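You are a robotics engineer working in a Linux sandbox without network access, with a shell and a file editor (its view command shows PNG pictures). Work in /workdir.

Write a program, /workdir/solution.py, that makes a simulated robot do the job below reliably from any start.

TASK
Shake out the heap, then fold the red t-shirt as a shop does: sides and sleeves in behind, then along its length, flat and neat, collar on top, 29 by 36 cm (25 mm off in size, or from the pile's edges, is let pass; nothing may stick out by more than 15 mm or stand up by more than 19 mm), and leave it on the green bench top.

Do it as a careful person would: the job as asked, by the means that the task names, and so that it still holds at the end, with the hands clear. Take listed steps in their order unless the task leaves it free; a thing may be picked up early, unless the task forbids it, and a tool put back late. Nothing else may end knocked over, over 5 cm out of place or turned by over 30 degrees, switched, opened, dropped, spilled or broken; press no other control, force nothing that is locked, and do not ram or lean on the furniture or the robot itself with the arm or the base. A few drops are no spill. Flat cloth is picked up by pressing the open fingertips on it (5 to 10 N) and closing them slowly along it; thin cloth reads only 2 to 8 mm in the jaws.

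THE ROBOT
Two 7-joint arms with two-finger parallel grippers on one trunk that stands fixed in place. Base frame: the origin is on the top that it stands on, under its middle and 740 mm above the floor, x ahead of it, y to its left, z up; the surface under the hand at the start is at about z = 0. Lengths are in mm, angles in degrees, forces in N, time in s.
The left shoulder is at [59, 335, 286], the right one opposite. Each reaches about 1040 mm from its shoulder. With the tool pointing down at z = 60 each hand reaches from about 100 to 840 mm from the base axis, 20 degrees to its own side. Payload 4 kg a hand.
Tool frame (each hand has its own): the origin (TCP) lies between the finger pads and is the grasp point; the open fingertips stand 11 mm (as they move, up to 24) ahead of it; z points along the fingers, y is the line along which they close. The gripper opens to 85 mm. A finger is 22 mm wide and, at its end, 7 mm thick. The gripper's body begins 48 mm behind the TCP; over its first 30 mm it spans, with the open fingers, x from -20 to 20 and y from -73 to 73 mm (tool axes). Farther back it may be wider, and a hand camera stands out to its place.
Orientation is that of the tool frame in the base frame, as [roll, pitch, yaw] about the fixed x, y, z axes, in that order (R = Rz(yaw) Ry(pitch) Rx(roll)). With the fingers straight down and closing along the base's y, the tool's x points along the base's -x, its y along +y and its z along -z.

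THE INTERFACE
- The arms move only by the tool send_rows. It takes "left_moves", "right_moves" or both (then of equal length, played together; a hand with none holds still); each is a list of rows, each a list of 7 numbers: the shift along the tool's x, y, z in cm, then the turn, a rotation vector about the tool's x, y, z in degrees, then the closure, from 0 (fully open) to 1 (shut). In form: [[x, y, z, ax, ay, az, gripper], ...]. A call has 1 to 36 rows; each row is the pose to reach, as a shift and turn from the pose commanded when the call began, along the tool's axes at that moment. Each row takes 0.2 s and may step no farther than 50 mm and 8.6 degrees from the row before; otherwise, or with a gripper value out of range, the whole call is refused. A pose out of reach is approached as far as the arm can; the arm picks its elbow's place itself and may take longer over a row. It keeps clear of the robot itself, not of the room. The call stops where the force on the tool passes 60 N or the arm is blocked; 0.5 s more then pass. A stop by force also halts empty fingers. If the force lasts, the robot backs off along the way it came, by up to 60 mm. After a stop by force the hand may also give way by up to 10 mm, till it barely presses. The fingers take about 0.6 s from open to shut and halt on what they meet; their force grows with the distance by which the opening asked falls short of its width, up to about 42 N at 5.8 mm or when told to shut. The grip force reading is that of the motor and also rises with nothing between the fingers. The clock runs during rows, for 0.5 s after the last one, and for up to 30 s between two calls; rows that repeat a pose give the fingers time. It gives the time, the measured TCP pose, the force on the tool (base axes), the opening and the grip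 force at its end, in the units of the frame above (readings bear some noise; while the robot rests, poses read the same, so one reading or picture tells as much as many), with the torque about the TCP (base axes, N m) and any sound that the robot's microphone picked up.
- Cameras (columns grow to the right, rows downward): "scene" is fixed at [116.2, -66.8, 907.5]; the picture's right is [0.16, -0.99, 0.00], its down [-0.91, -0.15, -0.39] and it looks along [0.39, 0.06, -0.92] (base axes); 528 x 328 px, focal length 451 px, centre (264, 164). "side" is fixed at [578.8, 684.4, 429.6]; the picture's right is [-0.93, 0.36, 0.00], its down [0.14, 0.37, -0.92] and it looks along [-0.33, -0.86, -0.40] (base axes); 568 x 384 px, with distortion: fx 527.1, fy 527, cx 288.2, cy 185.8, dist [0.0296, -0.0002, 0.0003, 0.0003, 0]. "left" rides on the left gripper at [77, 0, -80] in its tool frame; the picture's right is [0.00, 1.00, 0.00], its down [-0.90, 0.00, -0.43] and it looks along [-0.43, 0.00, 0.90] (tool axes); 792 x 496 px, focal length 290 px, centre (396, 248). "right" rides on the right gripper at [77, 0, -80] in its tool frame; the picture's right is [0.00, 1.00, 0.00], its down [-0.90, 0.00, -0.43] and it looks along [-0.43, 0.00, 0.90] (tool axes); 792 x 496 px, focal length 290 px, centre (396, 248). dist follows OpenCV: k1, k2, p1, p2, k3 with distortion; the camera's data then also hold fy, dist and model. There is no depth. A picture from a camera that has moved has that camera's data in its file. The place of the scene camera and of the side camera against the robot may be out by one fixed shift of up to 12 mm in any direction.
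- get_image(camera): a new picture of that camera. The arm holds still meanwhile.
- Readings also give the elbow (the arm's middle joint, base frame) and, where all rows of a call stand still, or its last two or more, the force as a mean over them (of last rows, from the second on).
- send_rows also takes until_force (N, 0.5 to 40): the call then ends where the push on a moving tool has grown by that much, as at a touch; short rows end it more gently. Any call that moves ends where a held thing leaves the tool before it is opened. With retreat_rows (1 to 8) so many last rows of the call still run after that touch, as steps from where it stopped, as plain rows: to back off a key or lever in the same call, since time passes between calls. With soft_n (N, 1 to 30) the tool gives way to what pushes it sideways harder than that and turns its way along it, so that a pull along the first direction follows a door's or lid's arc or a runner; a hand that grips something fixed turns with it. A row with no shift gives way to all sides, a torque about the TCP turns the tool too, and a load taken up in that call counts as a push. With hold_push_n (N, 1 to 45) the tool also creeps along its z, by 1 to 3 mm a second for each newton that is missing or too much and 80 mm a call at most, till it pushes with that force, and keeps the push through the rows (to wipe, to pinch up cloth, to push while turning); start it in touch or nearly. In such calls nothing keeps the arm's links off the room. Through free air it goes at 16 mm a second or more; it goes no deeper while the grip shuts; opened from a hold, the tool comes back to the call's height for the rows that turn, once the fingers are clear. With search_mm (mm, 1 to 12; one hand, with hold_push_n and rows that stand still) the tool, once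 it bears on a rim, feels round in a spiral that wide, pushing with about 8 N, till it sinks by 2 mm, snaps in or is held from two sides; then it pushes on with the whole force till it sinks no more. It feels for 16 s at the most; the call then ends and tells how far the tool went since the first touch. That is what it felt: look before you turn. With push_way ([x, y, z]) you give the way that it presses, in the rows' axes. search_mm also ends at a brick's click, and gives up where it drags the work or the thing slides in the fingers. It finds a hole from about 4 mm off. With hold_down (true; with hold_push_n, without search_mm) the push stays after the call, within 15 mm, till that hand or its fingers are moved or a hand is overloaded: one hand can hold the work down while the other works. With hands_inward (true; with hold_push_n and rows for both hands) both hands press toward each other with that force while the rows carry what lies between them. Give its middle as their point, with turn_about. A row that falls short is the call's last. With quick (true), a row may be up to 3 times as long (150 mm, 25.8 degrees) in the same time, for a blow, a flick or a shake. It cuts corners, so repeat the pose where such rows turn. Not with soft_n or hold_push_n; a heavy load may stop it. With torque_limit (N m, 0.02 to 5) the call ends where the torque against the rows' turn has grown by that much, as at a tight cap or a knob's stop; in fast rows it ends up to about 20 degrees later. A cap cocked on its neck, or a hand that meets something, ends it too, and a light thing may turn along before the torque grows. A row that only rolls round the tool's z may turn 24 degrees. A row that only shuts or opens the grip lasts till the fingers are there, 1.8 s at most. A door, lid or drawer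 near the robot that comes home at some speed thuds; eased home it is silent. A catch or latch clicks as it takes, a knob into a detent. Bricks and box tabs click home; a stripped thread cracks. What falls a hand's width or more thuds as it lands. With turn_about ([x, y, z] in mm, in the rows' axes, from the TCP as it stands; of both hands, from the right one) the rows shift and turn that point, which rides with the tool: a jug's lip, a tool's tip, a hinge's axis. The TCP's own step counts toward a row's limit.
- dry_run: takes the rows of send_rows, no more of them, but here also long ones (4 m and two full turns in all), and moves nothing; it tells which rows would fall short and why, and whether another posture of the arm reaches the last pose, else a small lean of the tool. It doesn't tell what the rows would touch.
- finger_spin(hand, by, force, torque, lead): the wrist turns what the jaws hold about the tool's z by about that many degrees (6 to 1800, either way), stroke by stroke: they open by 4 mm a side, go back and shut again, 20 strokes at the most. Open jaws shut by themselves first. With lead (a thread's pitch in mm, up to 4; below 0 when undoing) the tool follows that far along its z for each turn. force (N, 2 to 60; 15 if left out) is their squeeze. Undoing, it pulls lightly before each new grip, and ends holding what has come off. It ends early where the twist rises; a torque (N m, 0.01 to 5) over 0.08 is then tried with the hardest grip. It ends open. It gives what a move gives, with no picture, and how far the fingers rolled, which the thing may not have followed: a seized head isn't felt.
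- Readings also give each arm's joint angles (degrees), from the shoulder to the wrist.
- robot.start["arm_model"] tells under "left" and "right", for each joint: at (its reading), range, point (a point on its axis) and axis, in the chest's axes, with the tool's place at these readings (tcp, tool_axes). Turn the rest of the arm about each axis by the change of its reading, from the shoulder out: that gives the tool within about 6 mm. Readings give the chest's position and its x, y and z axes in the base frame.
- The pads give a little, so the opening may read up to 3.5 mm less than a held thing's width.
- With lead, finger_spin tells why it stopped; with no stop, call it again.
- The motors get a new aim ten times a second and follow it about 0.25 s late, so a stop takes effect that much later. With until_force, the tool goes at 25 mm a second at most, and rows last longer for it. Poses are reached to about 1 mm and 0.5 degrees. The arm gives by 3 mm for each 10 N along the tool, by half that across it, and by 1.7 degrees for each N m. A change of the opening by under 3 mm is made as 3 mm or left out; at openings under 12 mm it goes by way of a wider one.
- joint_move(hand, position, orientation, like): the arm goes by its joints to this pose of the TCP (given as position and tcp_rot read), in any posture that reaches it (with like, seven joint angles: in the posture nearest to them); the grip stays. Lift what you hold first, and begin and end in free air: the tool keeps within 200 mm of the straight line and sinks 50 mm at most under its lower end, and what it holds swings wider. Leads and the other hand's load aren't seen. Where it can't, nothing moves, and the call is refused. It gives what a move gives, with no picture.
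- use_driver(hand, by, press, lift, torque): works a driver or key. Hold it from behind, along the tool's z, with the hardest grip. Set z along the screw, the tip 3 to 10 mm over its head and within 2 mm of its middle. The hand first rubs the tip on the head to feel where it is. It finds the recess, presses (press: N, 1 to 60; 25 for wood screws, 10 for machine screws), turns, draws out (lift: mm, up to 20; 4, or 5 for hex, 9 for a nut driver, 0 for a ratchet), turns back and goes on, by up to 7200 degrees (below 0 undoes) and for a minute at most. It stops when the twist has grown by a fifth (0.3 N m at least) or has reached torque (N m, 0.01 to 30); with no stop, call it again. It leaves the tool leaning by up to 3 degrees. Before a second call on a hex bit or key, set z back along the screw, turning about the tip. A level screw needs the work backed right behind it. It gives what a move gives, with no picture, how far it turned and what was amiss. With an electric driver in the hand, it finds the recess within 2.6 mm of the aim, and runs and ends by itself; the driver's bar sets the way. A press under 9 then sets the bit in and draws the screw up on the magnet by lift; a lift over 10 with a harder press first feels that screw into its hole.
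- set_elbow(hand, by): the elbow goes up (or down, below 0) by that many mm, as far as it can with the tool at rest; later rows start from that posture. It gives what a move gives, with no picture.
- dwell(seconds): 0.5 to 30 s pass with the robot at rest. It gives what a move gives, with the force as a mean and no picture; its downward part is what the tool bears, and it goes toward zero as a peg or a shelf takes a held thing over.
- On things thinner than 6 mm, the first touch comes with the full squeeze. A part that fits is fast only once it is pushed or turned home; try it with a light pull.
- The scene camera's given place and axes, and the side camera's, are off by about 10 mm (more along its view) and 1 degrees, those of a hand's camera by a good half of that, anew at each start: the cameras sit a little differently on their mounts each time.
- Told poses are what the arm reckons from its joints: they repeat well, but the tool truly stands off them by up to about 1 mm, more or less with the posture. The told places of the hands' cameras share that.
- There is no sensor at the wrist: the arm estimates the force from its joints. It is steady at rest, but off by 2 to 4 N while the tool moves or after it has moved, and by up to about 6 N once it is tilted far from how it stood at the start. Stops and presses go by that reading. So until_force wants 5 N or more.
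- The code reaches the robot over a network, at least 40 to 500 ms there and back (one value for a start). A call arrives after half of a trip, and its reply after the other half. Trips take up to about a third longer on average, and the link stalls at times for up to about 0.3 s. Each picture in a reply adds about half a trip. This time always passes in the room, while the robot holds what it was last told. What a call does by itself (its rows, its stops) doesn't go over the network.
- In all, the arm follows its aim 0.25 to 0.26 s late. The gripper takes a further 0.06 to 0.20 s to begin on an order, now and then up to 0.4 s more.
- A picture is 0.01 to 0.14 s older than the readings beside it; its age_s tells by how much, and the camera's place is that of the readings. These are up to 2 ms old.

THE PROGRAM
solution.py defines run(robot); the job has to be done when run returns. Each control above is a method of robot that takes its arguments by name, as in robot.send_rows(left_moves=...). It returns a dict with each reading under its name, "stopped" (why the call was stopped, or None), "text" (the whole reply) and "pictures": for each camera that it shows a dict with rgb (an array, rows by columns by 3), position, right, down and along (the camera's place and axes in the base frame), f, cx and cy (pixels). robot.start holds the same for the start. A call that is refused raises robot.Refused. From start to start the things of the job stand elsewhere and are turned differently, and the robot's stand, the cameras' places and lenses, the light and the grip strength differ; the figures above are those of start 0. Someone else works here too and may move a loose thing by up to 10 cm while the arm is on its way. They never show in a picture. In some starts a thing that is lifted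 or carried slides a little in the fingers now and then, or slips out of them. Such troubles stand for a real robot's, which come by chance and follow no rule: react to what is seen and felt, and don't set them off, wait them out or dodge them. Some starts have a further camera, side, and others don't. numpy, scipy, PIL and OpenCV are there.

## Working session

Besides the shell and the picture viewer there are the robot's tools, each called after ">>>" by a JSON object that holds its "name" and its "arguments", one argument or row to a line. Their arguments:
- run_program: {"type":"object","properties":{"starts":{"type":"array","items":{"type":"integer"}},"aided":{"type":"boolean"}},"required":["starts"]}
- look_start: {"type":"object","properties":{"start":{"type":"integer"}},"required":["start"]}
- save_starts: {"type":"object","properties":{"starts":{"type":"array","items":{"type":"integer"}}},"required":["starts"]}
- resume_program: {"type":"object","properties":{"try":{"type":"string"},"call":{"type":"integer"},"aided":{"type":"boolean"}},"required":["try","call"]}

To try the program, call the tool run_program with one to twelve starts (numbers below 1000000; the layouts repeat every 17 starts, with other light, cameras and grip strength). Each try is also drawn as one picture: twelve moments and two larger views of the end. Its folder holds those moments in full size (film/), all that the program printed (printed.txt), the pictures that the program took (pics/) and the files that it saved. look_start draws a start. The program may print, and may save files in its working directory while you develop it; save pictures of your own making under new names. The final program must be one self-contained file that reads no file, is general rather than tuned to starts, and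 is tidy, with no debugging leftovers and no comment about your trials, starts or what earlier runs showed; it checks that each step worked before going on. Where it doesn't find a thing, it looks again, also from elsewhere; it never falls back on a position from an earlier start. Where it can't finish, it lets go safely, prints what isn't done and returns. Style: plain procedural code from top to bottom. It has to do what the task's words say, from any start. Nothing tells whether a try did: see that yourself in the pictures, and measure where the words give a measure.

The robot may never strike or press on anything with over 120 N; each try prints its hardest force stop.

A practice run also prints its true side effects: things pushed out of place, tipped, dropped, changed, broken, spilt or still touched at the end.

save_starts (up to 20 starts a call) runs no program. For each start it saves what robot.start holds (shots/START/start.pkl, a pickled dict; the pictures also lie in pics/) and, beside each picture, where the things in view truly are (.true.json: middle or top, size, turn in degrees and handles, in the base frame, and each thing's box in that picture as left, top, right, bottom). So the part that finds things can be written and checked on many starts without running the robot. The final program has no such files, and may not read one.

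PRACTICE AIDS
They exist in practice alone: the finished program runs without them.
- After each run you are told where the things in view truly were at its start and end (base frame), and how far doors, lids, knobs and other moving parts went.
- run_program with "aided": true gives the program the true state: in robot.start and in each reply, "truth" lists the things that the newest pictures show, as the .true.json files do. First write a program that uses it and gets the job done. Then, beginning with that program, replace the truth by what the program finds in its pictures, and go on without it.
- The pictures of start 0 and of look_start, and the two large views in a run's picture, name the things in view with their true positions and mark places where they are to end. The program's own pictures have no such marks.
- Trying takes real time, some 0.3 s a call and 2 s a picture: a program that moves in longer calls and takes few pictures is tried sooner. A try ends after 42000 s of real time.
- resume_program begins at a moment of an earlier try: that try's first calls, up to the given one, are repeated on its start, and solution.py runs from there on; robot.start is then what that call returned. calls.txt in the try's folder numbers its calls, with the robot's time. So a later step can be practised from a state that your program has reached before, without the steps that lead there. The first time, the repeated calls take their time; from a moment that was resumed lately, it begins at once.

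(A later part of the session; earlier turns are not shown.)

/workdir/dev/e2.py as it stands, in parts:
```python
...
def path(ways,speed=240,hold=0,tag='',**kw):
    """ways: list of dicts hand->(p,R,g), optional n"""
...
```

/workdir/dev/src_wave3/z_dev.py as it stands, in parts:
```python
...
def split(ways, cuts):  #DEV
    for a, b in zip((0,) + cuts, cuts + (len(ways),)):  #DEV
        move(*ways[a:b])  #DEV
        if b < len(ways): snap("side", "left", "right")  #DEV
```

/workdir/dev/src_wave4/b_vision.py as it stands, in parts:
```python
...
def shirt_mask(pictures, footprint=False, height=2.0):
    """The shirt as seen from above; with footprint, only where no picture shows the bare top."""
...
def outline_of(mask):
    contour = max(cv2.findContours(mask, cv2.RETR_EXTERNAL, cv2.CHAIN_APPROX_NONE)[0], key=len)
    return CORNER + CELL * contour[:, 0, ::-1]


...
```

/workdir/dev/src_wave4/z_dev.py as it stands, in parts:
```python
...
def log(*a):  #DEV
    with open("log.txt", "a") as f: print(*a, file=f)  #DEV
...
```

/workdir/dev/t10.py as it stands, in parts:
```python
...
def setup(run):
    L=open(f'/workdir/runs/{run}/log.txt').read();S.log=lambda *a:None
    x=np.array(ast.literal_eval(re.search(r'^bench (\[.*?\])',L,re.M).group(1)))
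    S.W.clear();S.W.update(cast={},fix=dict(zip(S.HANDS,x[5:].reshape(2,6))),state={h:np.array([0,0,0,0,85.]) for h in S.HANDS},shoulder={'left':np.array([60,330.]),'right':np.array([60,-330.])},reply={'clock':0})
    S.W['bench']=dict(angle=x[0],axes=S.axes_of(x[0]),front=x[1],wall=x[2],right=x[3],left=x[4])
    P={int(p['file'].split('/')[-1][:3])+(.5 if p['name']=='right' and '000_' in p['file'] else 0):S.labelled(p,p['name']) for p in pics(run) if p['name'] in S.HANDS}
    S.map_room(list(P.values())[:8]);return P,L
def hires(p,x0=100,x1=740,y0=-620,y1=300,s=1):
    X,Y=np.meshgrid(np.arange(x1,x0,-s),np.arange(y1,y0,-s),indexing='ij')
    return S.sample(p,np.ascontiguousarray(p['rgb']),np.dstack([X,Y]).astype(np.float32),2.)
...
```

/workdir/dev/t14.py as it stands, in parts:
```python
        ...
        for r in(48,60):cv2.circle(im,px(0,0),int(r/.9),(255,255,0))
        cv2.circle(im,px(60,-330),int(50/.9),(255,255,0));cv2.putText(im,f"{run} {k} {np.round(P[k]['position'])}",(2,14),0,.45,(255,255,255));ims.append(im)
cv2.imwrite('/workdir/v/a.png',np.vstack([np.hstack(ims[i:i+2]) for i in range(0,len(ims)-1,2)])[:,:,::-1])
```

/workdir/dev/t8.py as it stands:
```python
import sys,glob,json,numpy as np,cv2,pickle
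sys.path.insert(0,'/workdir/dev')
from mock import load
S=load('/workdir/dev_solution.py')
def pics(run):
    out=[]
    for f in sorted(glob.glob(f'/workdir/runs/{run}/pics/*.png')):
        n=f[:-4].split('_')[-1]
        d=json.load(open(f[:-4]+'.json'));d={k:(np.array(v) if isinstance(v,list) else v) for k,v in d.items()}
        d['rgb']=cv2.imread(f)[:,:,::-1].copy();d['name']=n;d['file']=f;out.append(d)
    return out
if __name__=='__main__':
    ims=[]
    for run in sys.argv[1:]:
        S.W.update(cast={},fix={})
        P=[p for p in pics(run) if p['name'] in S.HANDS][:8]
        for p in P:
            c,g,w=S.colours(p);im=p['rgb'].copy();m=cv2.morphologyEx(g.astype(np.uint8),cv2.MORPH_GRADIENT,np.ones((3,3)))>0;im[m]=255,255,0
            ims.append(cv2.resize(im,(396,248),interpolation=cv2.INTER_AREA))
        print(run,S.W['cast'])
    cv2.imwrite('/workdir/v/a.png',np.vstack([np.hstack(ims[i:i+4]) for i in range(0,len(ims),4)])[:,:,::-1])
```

```bash
cd /workdir && for s in 40 34 105; do ls runs/016_start$s/pics/*.png | tail -32 | xargs -n1 basename | tr '\n' ' '; echo; grep -E '^    T ' runs/016_start$s/log.txt | tail -7 | awk '{printf "%s ", $NF}'; echo; done; cat dev/mont.py; cat dev/t10.py
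```

```text
095_left.png 096_right.png 097_side.png 098_scene.png 100_right.png 101_left.png 105_left.png 106_right.png 107_side.png 109_left.png 110_right.png 111_side.png 113_left.png 114_right.png 115_side.png 117_left.png 118_right.png 119_side.png 121_left.png 122_right.png 123_side.png 126_side.png 127_scene.png 129_side.png 130_scene.png 132_side.png 134_side.png 136_side.png 140_left.png 141_right.png 142_side.png 143_scene.png 
46.0 46.0 46.0 46.0 46.0 44.0 44.0 
108_scene.png 110_left.png 111_right.png 121_left.png 122_right.png 123_side.png 124_scene.png 126_left.png 127_right.png 134_left.png 135_right.png 136_side.png 137_scene.png 139_right.png 140_left.png 147_left.png 148_right.png 149_side.png 151_left.png 152_right.png 153_side.png 155_side.png 156_scene.png 158_side.png 159_scene.png 161_side.png 163_side.png 165_side.png 170_left.png 171_right.png 172_side.png 173_scene.png 
52.0 44.0 44.0 44.0 44.0 38.0 38.0 
125_scene.png 127_right.png 128_left.png 135_left.png 136_right.png 137_side.png 138_scene.png 140_right.png 141_left.png 146_left.png 147_right.png 148_side.png 150_left.png 151_right.png 152_side.png 154_left.png 155_right.png 156_side.png 158_left.png 159_right.png 160_side.png 162_side.png 163_scene.png 165_side.png 166_scene.png 168_side.png 170_side.png 172_side.png 175_left.png 176_right.png 177_side.png 178_scene.png 
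47.0 48.0 48.0 48.0 48.0 47.0 47.0 
import sys,cv2,numpy as np
out,cols,w=sys.argv[1],int(sys.argv[2]),int(sys.argv[3]);I=[]
for f in sys.argv[4:]:
    im=cv2.imread(f)
    if im is None:continue
    h=int(w*(.72 if f.endswith('jpg') else .64));H=H if I else h;im=cv2.resize(im,(w,H),interpolation=cv2.INTER_AREA);cv2.putText(im,f.replace('runs/','').replace('start','').replace('pics/','')[:-4],(2,H-4),0,.4,(255,255,255));I.append(im)
I+=[I[0]*0]*(-len(I)%cols);cv2.imwrite(out,np.vstack([np.hstack(I[i:i+cols]) for i in range(0,len(I),cols)]))
import sys,re; sys.path.insert(0,'/workdir/dev')
from t8 import *
import ast
def setup(run):
    L=open(f'/workdir/runs/{run}/log.txt').read();S.log=lambda *a:None
    x=np.array(ast.literal_eval(re.search(r'^bench (\[.*?\])',L,re.M).group(1)))
    S.W.clear();S.W.update(cast={},fix=dict(zip(S.HANDS,x[5:].reshape(2,6))),state={h:np.array([0,0,0,0,85.]) for h in S.HANDS},shoulder={'left':np.array([60,330.]),'right':np.array([60,-330.])},reply={'clock':0})
    S.W['bench']=dict(angle=x[0],axes=S.axes_of(x[0]),front=x[1],wall=x[2],right=x[3],left=x[4])
    P={int(p['file'].split('/')[-1][:3])+(.5 if p['name']=='right' and '000_' in p['file'] else 0):S.labelled(p,p['name']) for p in pics(run) if p['name'] in S.HANDS}
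    S.map_room(list(P.values())[:8]);return P,L
def hires(p,x0=100,x1=740,y0=-620,y1=300,s=1):
    X,Y=np.meshgrid(np.arange(x1,x0,-s),np.arange(y1,y0,-s),indexing='ij')
    return S.sample(p,np.ascontiguousarray(p['rgb']),np.dstack([X,Y]).astype(np.float32),2.)
if __name__=='__main__':
    ims=[]
    for a in sys.argv[1:]:
        run,*ks=a.split(':');P,L=setup(run)
        for k in ks:
            im=np.ascontiguousarray(np.uint8(np.clip(hires(P[int(k)])*1.4,0,255)))
            for x in range(100,800,100):
                cv2.putText(im,str(x),(0,740-x),0,.35,(255,255,255))
                for y in range(-600,300,100):cv2.circle(im,(300-y,740-x),1,(255,255,255));cv2.putText(im,str(y),(300-y,10),0,.35,(255,255,255))
            ims.append(im)
    ims+=[ims[0]*0]*(len(ims)%2)
    cv2.imwrite('/workdir/v/a.png',np.vstack([np.hstack(ims[i:i+2]) for i in range(0,len(ims),2)])[:,:,::-1])
```

```bash
cd /workdir && R=runs/016_start; python dev/mont.py v/b.png 3 600 ${R}40/pics/{097,126,142}_side.png ${R}34/pics/{136,155,172}_side.png ${R}105/pics/{137,162,177}_side.png; cat > dev/t16.py <<'EOF'
# hires top view of a picture, centred on the shirt: run:index[:size]
import sys; sys.path.insert(0,'/workdir/dev')
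from t10 import *
ims=[];cache={}
size=int(sys.argv[1]);cols=int(sys.argv[2])
for a in sys.argv[3:]:
    run,*ks=a.split(':');P,L=setup(run)
    for k in ks:
        p=P[int(k)];m=S.shirt_mask([p]);o=S.outline_of(m);c=(o.min(0)+o.max(0))/2;s=size/520
        im=np.ascontiguousarray(np.uint8(np.clip(hires(p,c[0]-size/2,c[0]+size/2,c[1]-size/2,c[1]+size/2,s)*1.4,0,255)))[:520,:520].copy()
        for x in range(-100,800,100):
            for y in range(-700,800,100):
                u,v=int((c[1]+size/2-y)/s),int((c[0]+size/2-x)/s);cv2.circle(im,(u,v),1,(255,255,255));cv2.putText(im,str(y),(u,10),0,.35,(255,255,255));cv2.putText(im,str(x),(0,v),0,.35,(255,255,255))
        cv2.putText(im,f'{run} {k}',(300,512),0,.45,(255,255,0));ims.append(im)
ims+=[ims[0]*0]*(-len(ims)%cols)
cv2.imwrite('/workdir/v/a.png',np.vstack([np.hstack(ims[i:i+cols]) for i in range(0,len(ims),cols)])[:,:,::-1])
EOF
OMP_NUM_THREADS=1 python dev/t16.py 520 3 016_start40:140:141 016_start34:170:171 016_start105:175:176
```

```text
(no output)
```

View /workdir/v/b.png

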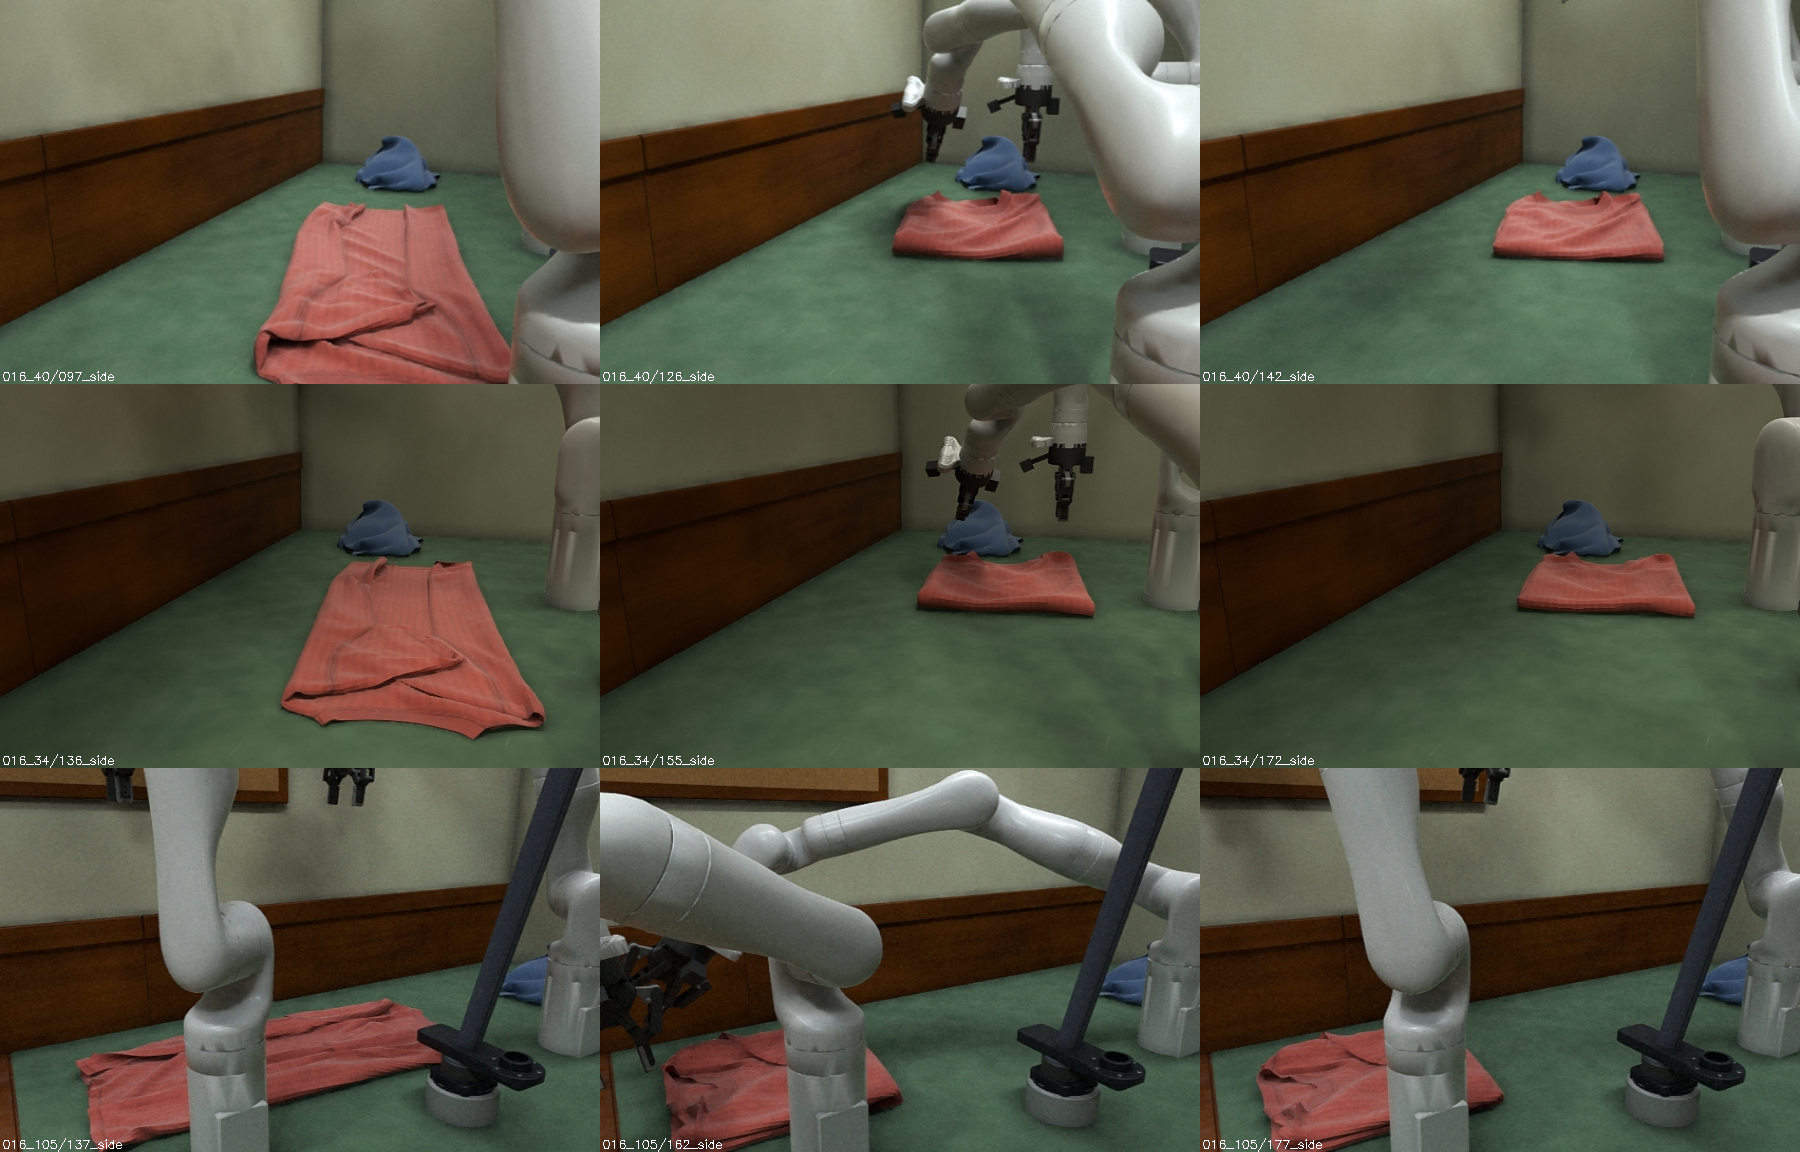

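View /workdir/v/a.png

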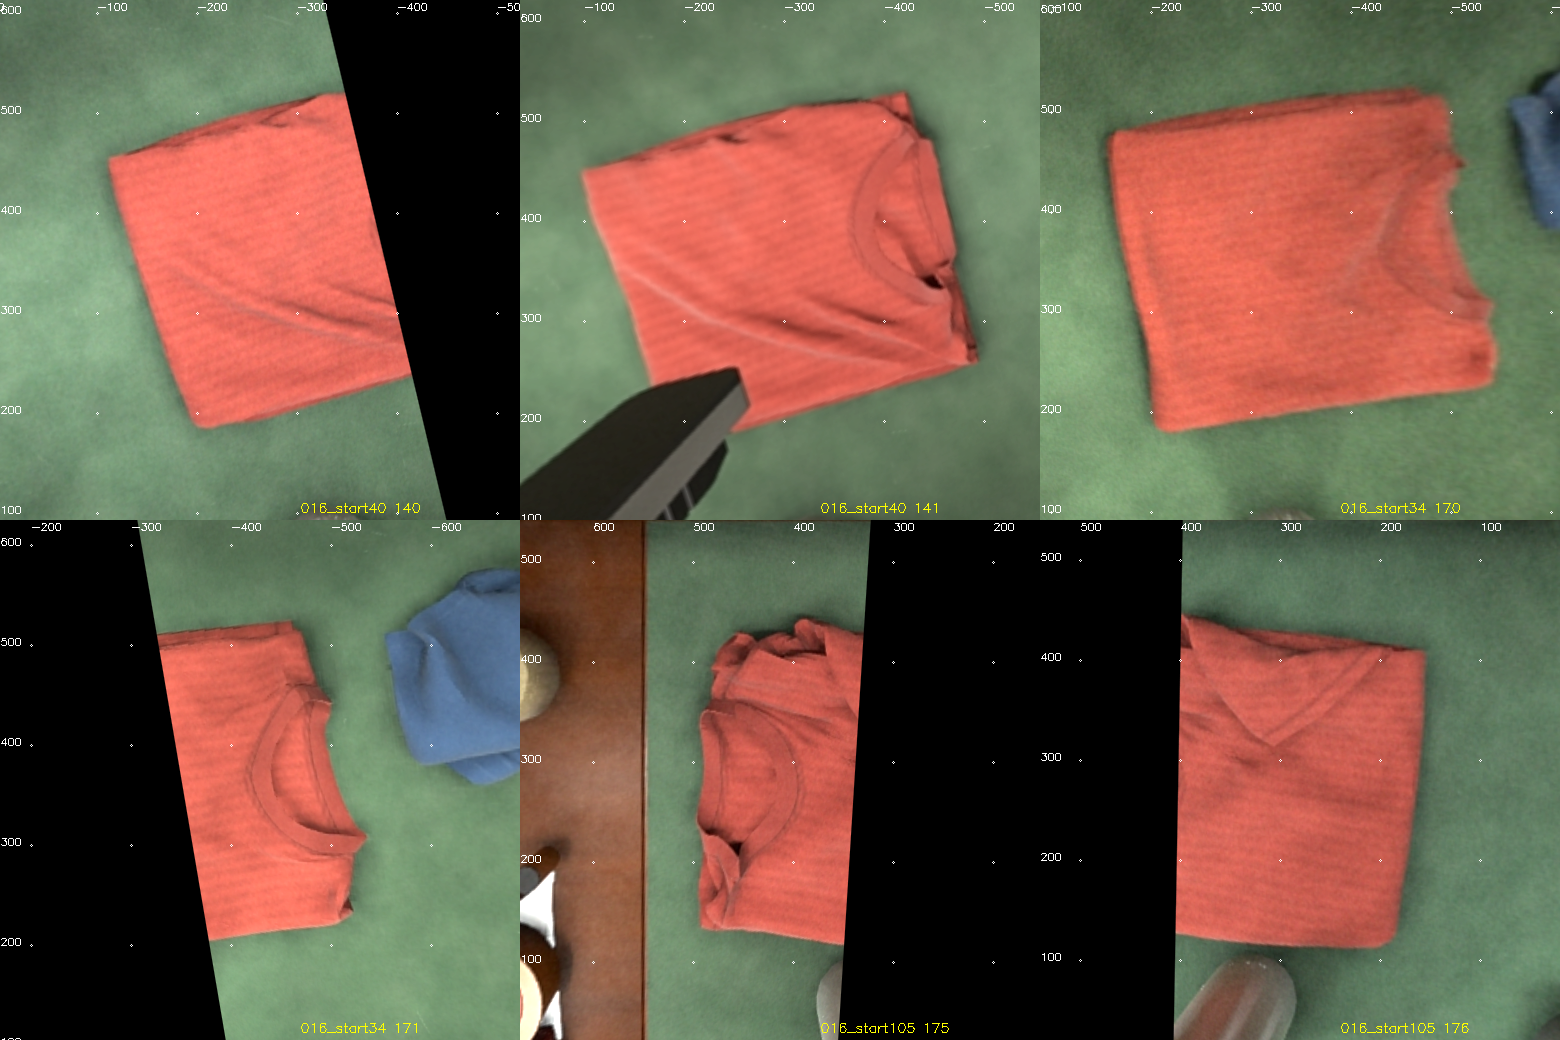

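```bash
cd /workdir && for s in 34 105; do echo "## $s"; grep -vE '^    TS|^pat|pats' /tmp/f3_$s.txt | grep -E '^(#|    T|hem|    l|    r)' | sed -E 's/ F \[.*\] w/ w/; s/ rows.*//' | head -$([ $s = 34 ] && echo 30 || echo 40) | tr '\n' ' ' | sed 's/#/\n#/g' | sed -E 's/ +/ /g'; echo; done; grep 'TS' runs/016_start34/log.txt | tail -1; grep 'TS' runs/016_start40/log.txt | tail -1; python - <<'EOF'
import re,ast,glob,numpy as np
for f in glob.glob('/workdir/runs/016_*/log.txt'):
    out=[]
    for l in open(f):
        if l.startswith('    TS'):
            t=ast.literal_eval(l[7:]);c=np.array(t['own_corners']);n=np.array(t['neck'])
            out.append((round(np.linalg.norm(c[0]-n)),round(np.linalg.norm(c[1]-n)),t['top_z']))
    print(f[-15:],out)
EOF
```

```text
## 34

#reach:963 l [377, 174, 110, 9, 42, 0, 0] w 42.1 r [166, 129, 110, 9, 42, 0, 0] w 42.1 T [[430, -469, 26], [311, -473, 21], [338, 74, 9], [238, 34, 20]] [284, 170, 2] 0.53 31.0 
#pinch:997 l [380, 158, 18, 9, 0, 0, 0] w 0.0 r [168, 112, 18, 9, 0, 0, 0] w 4.3 T [[430, -468, 26], [311, -473, 21], [336, 76, 7], [237, 34, 20]] [275, 164, 2] 0.53 37.0 
#pinch:997 l [380, 158, 17, 9, 0, 0, 0] w 0.0 T [[431, -468, 25], [311, -473, 21], [336, 77, 7], [237, 34, 20]] [273, 166, 2] 0.53 37.0 
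#pinch:997 l [380, 158, 15, 9, 0, 0, 0] w 3.5 T [[450, -462, 20], [310, -471, 21], [336, 80, 7], [237, 35, 20]] [279, 158, 15] 0.53 37.0 
#fold_length:1344 l [466, -405, 88, 9, 0, 0, 0] w 3.1 r [252, -433, 88, 9, 0, 0, 0] w 4.3 T [[454, -465, 21], [310, -474, 21], [405, -392, 31], [330, -333, 5]] [367, -399, 90] 0.28 109.0 hem slid [2, -14] 
#fold_length:1350 l [470, -430, 21, 9, 0, 0, 0] w 3.1 r [258, -474, 21, 9, 0, 0, 0] w 4.3 T [[451, -467, 17], [315, -473, 9], [407, -400, 15], [330, -337, 5]] [370, -437, 38] 0.27 52.0 hem slid [2, 6] 
#fold_length:1352 l [480, -496, 110, 9, 42, 0, 0] w 41.7 r [267, -535, 110, 9, 42, 0, 0] w 42.1 T [[449, -469, 12], [317, -473, 10], [407, -400, 15], [331, -336, 5]] [383, -499, 3] 0.29 44.0 
#fold_length:1356 l [442, -168, 110, 9, 26, 0, 0] w 25.7 
## 105

#reach:963 l [145, -167, 110, -177, 42, 0, -5] w 42.0 r [342, -183, 110, 171, 42, -1, -3] w 42.0 T [[228, 464, 6], [402, 442, 22], [318, -55, 1], [290, -93, 11]] [253, -198, 4] 0.53 43.0 
#pinch:997 l [144, -151, 18, -177, 0, 0, -5] w 0.0 r [344, -167, 18, 171, 0, -1, -3] w 2.9 T [[227, 463, 7], [402, 442, 22], [320, -56, 1], [290, -94, 11]] [262, -189, 5] 0.52 38.0 
#pinch:997 l [144, -151, 17, -177, 0, 0, -5] w 2.9 T [[225, 461, 7], [402, 442, 22], [320, -57, 1], [288, -95, 16]] [254, -168, 23] 0.51 41.0 
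#fold_length:1344 l [177, 408, 88, -171, 0, -10, 3] w 2.9 r [374, 388, 88, 187, 0, 7, 12] w 2.4 T [[224, 465, 7], [404, 446, 22], [328, 280, 25], [249, 265, 13]] [288, 387, 88] 0.28 109.0 hem slid [10, -2] 
#fold_length:1350 l [179, 446, 21, -174, 0, -9, 2] w 2.9 r [377, 437, 21, 185, 0, 6, 10] w 2.4 T [[226, 474, 7], [410, 453, 18], [326, 310, 16], [250, 280, 14]] [292, 435, 30] 0.27 49.0 hem slid [5, 17] 
#fold_length:1350 l [180, 463, 21, -174, 0, -9, 2] w 2.9 r [377, 442, 21, 185, 0, 6, 10] w 2.4 T [[227, 481, 7], [409, 459, 15], [327, 318, 16], [248, 291, 13]] [292, 444, 30] 0.27 47.0 hem slid [6, 7] 
#fold_length:1350 l [180, 470, 21, -174, 0, -9, 2] w 2.9 r [377, 447, 21, 185, 0, 6, 10] w 2.4 T [[229, 486, 7], [409, 464, 13], [327, 325, 16], [247, 299, 12]] [292, 450, 30] 0.27 47.0 hem slid [4, 0] 
#fold_length:1352 l [184, 530, 110, -176, 42, -10, 3] w 42.0 r [381, 511, 110, 184, 42, 5, 8] w 42.4 T [[228, 487, 7], [415, 466, 15], [329, 325, 17], [247, 299, 12]] [294, 485, 9] 0.28 48.0 
#fold_length:1356 l [155, 201, 110, -168, 26, -7, 1] w 25.2 r [376, 181, 110, 182, 26, 5, 16] w 26.4 T [[228, 487, 7], [414, 466, 15], [329, 325, 17], [247, 299, 12]] [294, 485, 9] 0.28 48.0 l [140, 196, 75, -168, 26, 0, 0] w 25.2 
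    TS {'name': 'red t-shirt', 'centre': [356.0, -333.0, 11.0], 'corners': [[189.0, -202.0, 4.0], [242.0, -519.0, 20.0], [525.0, -459.0, 2.0], [477.0, -158.0, 22.0]], 'top_z': 38.0, 'own_corners': [[449.0, -469.0, 12.0], [317.0, -473.0, 10.0], [407.0, -400.0, 15.0], [331.0, -336.0, 5.0]], 'lies_open': 0.29, 'neck': [384.0, -498.0, 2.0]}
    TS {'name': 'red t-shirt', 'centre': [363.0, -298.0, 12.0], 'corners': [[190.0, -202.0, 4.0], [266.0, -494.0, 14.0], [531.0, -421.0, 2.0], [453.0, -113.0, 22.0]], 'top_z': 44.0, 'own_corners': [[434.0, -434.0, 9.0], [346.0, -463.0, 6.0], [423.0, -368.0, 15.0], [338.0, -250.0, 11.0]], 'lies_open': 0.27, 'neck': [423.0, -461.0, 15.0]}
tart105/log.txt [(670, 630, 53.0), (637, 658, 37.0), (679, 652, 31.0), (663, 691, 31.0), (662, 657, 43.0), (66, 123, 48.0), (66, 122, 48.0), (64, 125, 47.0)]
tart115/log.txt [(700, 430, 36.0), (298, 390, 115.0), (298, 390, 115.0), (298, 390, 115.0), (711, 410, 26.0)]
tart106/log.txt [(637, 293, 34.0), (674, 681, 29.0), (704, 653, 22.0), (652, 689, 24.0), (695, 655, 30.0)]
start34/log.txt [(478, 235, 51.0), (641, 702, 25.0), (652, 699, 23.0), (697, 645, 28.0), (656, 644, 31.0), (73, 71, 44.0), (73, 71, 44.0), (72, 72, 38.0)]
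tart116/log.txt [(239, 597, 46.0), (710, 299, 38.0), (383, 386, 109.0)]
start40/log.txt [(700, 285, 35.0), (702, 694, 27.0), (706, 656, 21.0), (646, 654, 37.0), (31, 77, 46.0), (31, 77, 46.0), (30, 78, 44.0)]
```

```bash
cd /workdir && ls runs/016_start105/*.jpg | wc -l; ls runs/016_start105/pics/*.png | tail -40 | head -12 | xargs -n1 basename | tr '\n' ' '; R=runs/016_start105; python dev/mont.py v/b.png 3 560 $(ls $R/s*.jpg | tail -6) $R/pics/{124_side,125_scene,138_scene}.png
```

```text
14
106_right.png 107_side.png 108_scene.png 110_left.png 111_right.png 122_left.png 123_right.png 124_side.png 125_scene.png 127_right.png 128_left.png 135_left.png 
```

View /workdir/v/b.png

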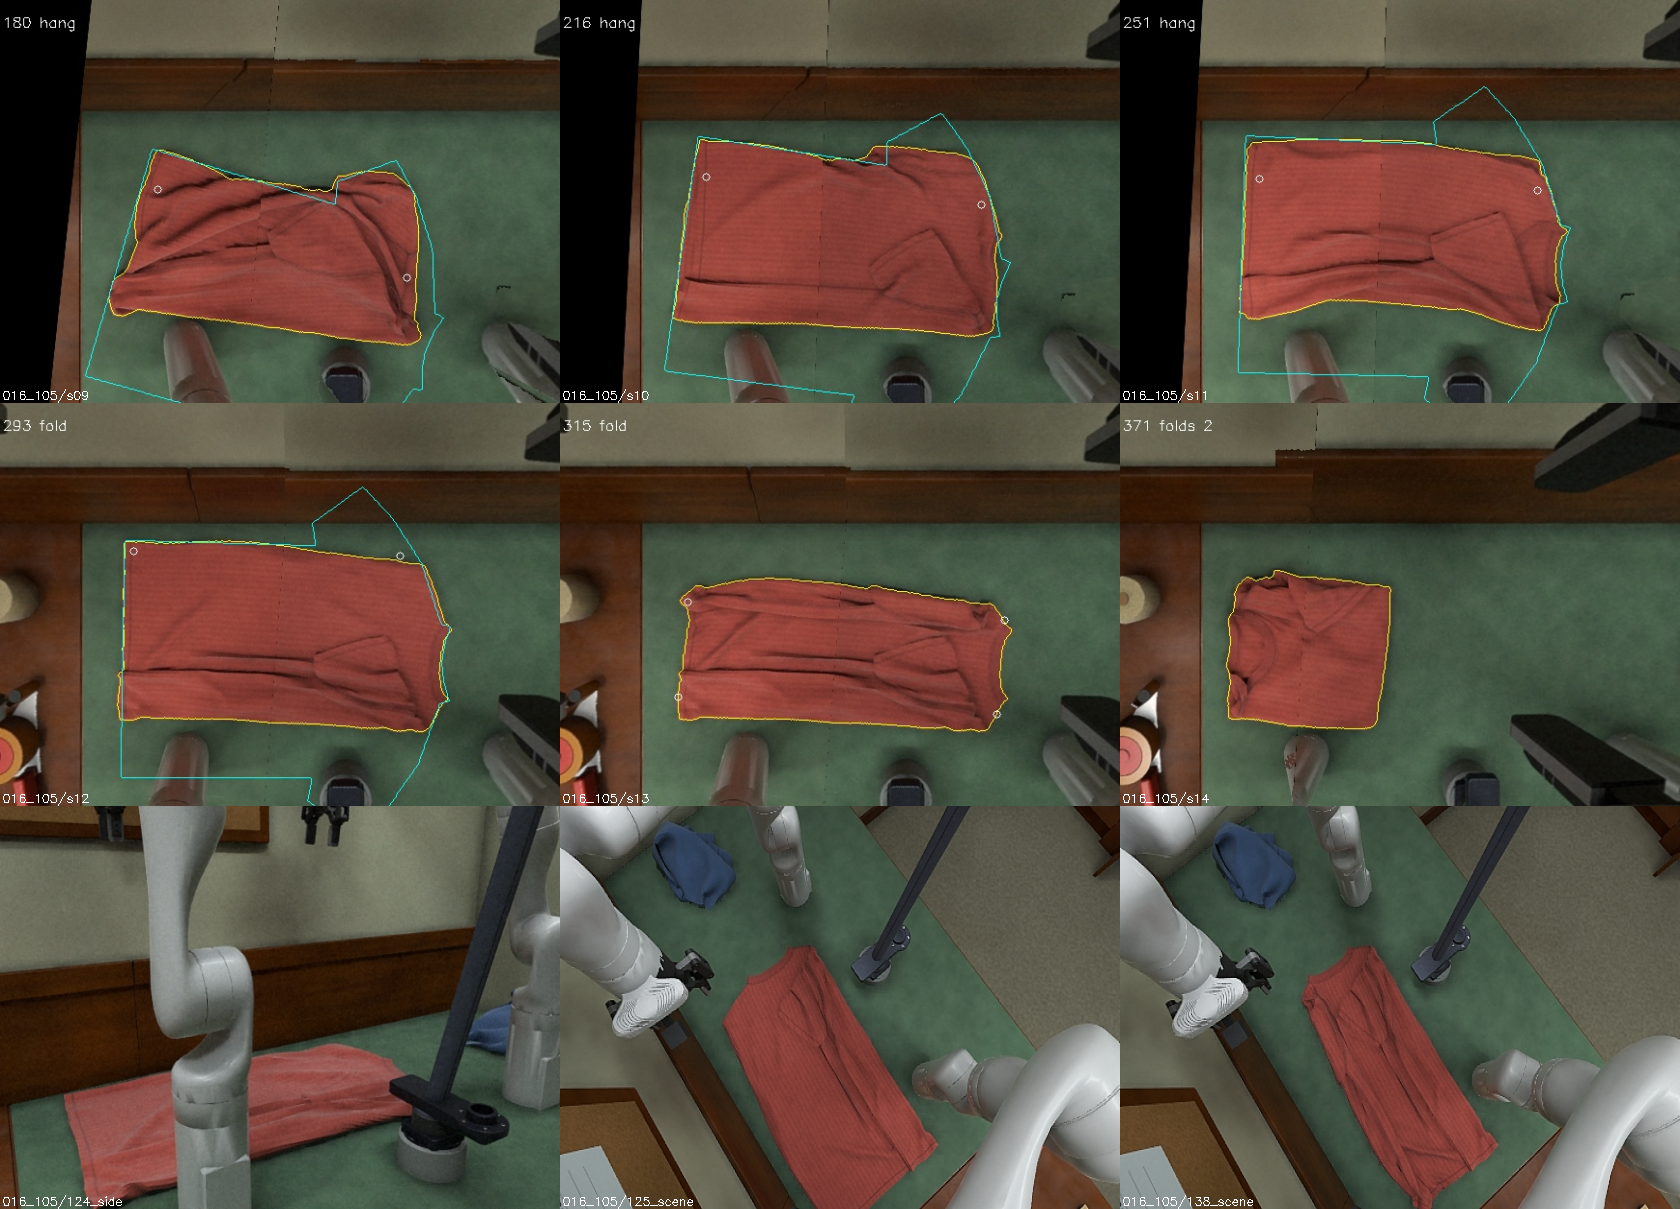

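```bash
cd /workdir && R=runs/016_start; ls ${R}106/s*.jpg ${R}116/s*.jpg ${R}115/s*.jpg | sed 's/.*start//' | tr '\n' ' '; python dev/mont.py v/b.png 4 470 $(ls ${R}106/s*.jpg | tail -7) $(ls ${R}116/s*.jpg | sed -n '6,14p') ; python dev/mont.py v/a.png 4 470 $(ls ${R}115/s*.jpg | head -16)
```

```text
106/s01.jpg 106/s02.jpg 106/s03.jpg 106/s04.jpg 106/s05.jpg 106/s06.jpg 106/s07.jpg 106/s08.jpg 106/s09.jpg 106/s10.jpg 106/s11.jpg 106/s12.jpg 106/s13.jpg 115/s01.jpg 115/s02.jpg 115/s03.jpg 115/s04.jpg 115/s05.jpg 115/s06.jpg 115/s07.jpg 115/s08.jpg 115/s09.jpg 115/s10.jpg 115/s11.jpg 115/s12.jpg 115/s13.jpg 115/s14.jpg 116/s01.jpg 116/s02.jpg 116/s03.jpg 116/s04.jpg 116/s05.jpg 116/s06.jpg 116/s07.jpg 116/s08.jpg 116/s09.jpg 116/s10.jpg 116/s11.jpg 116/s12.jpg 116/s13.jpg 116/s14.jpg 116/s15.jpg 116/s16.jpg 116/s17.jpg 
```

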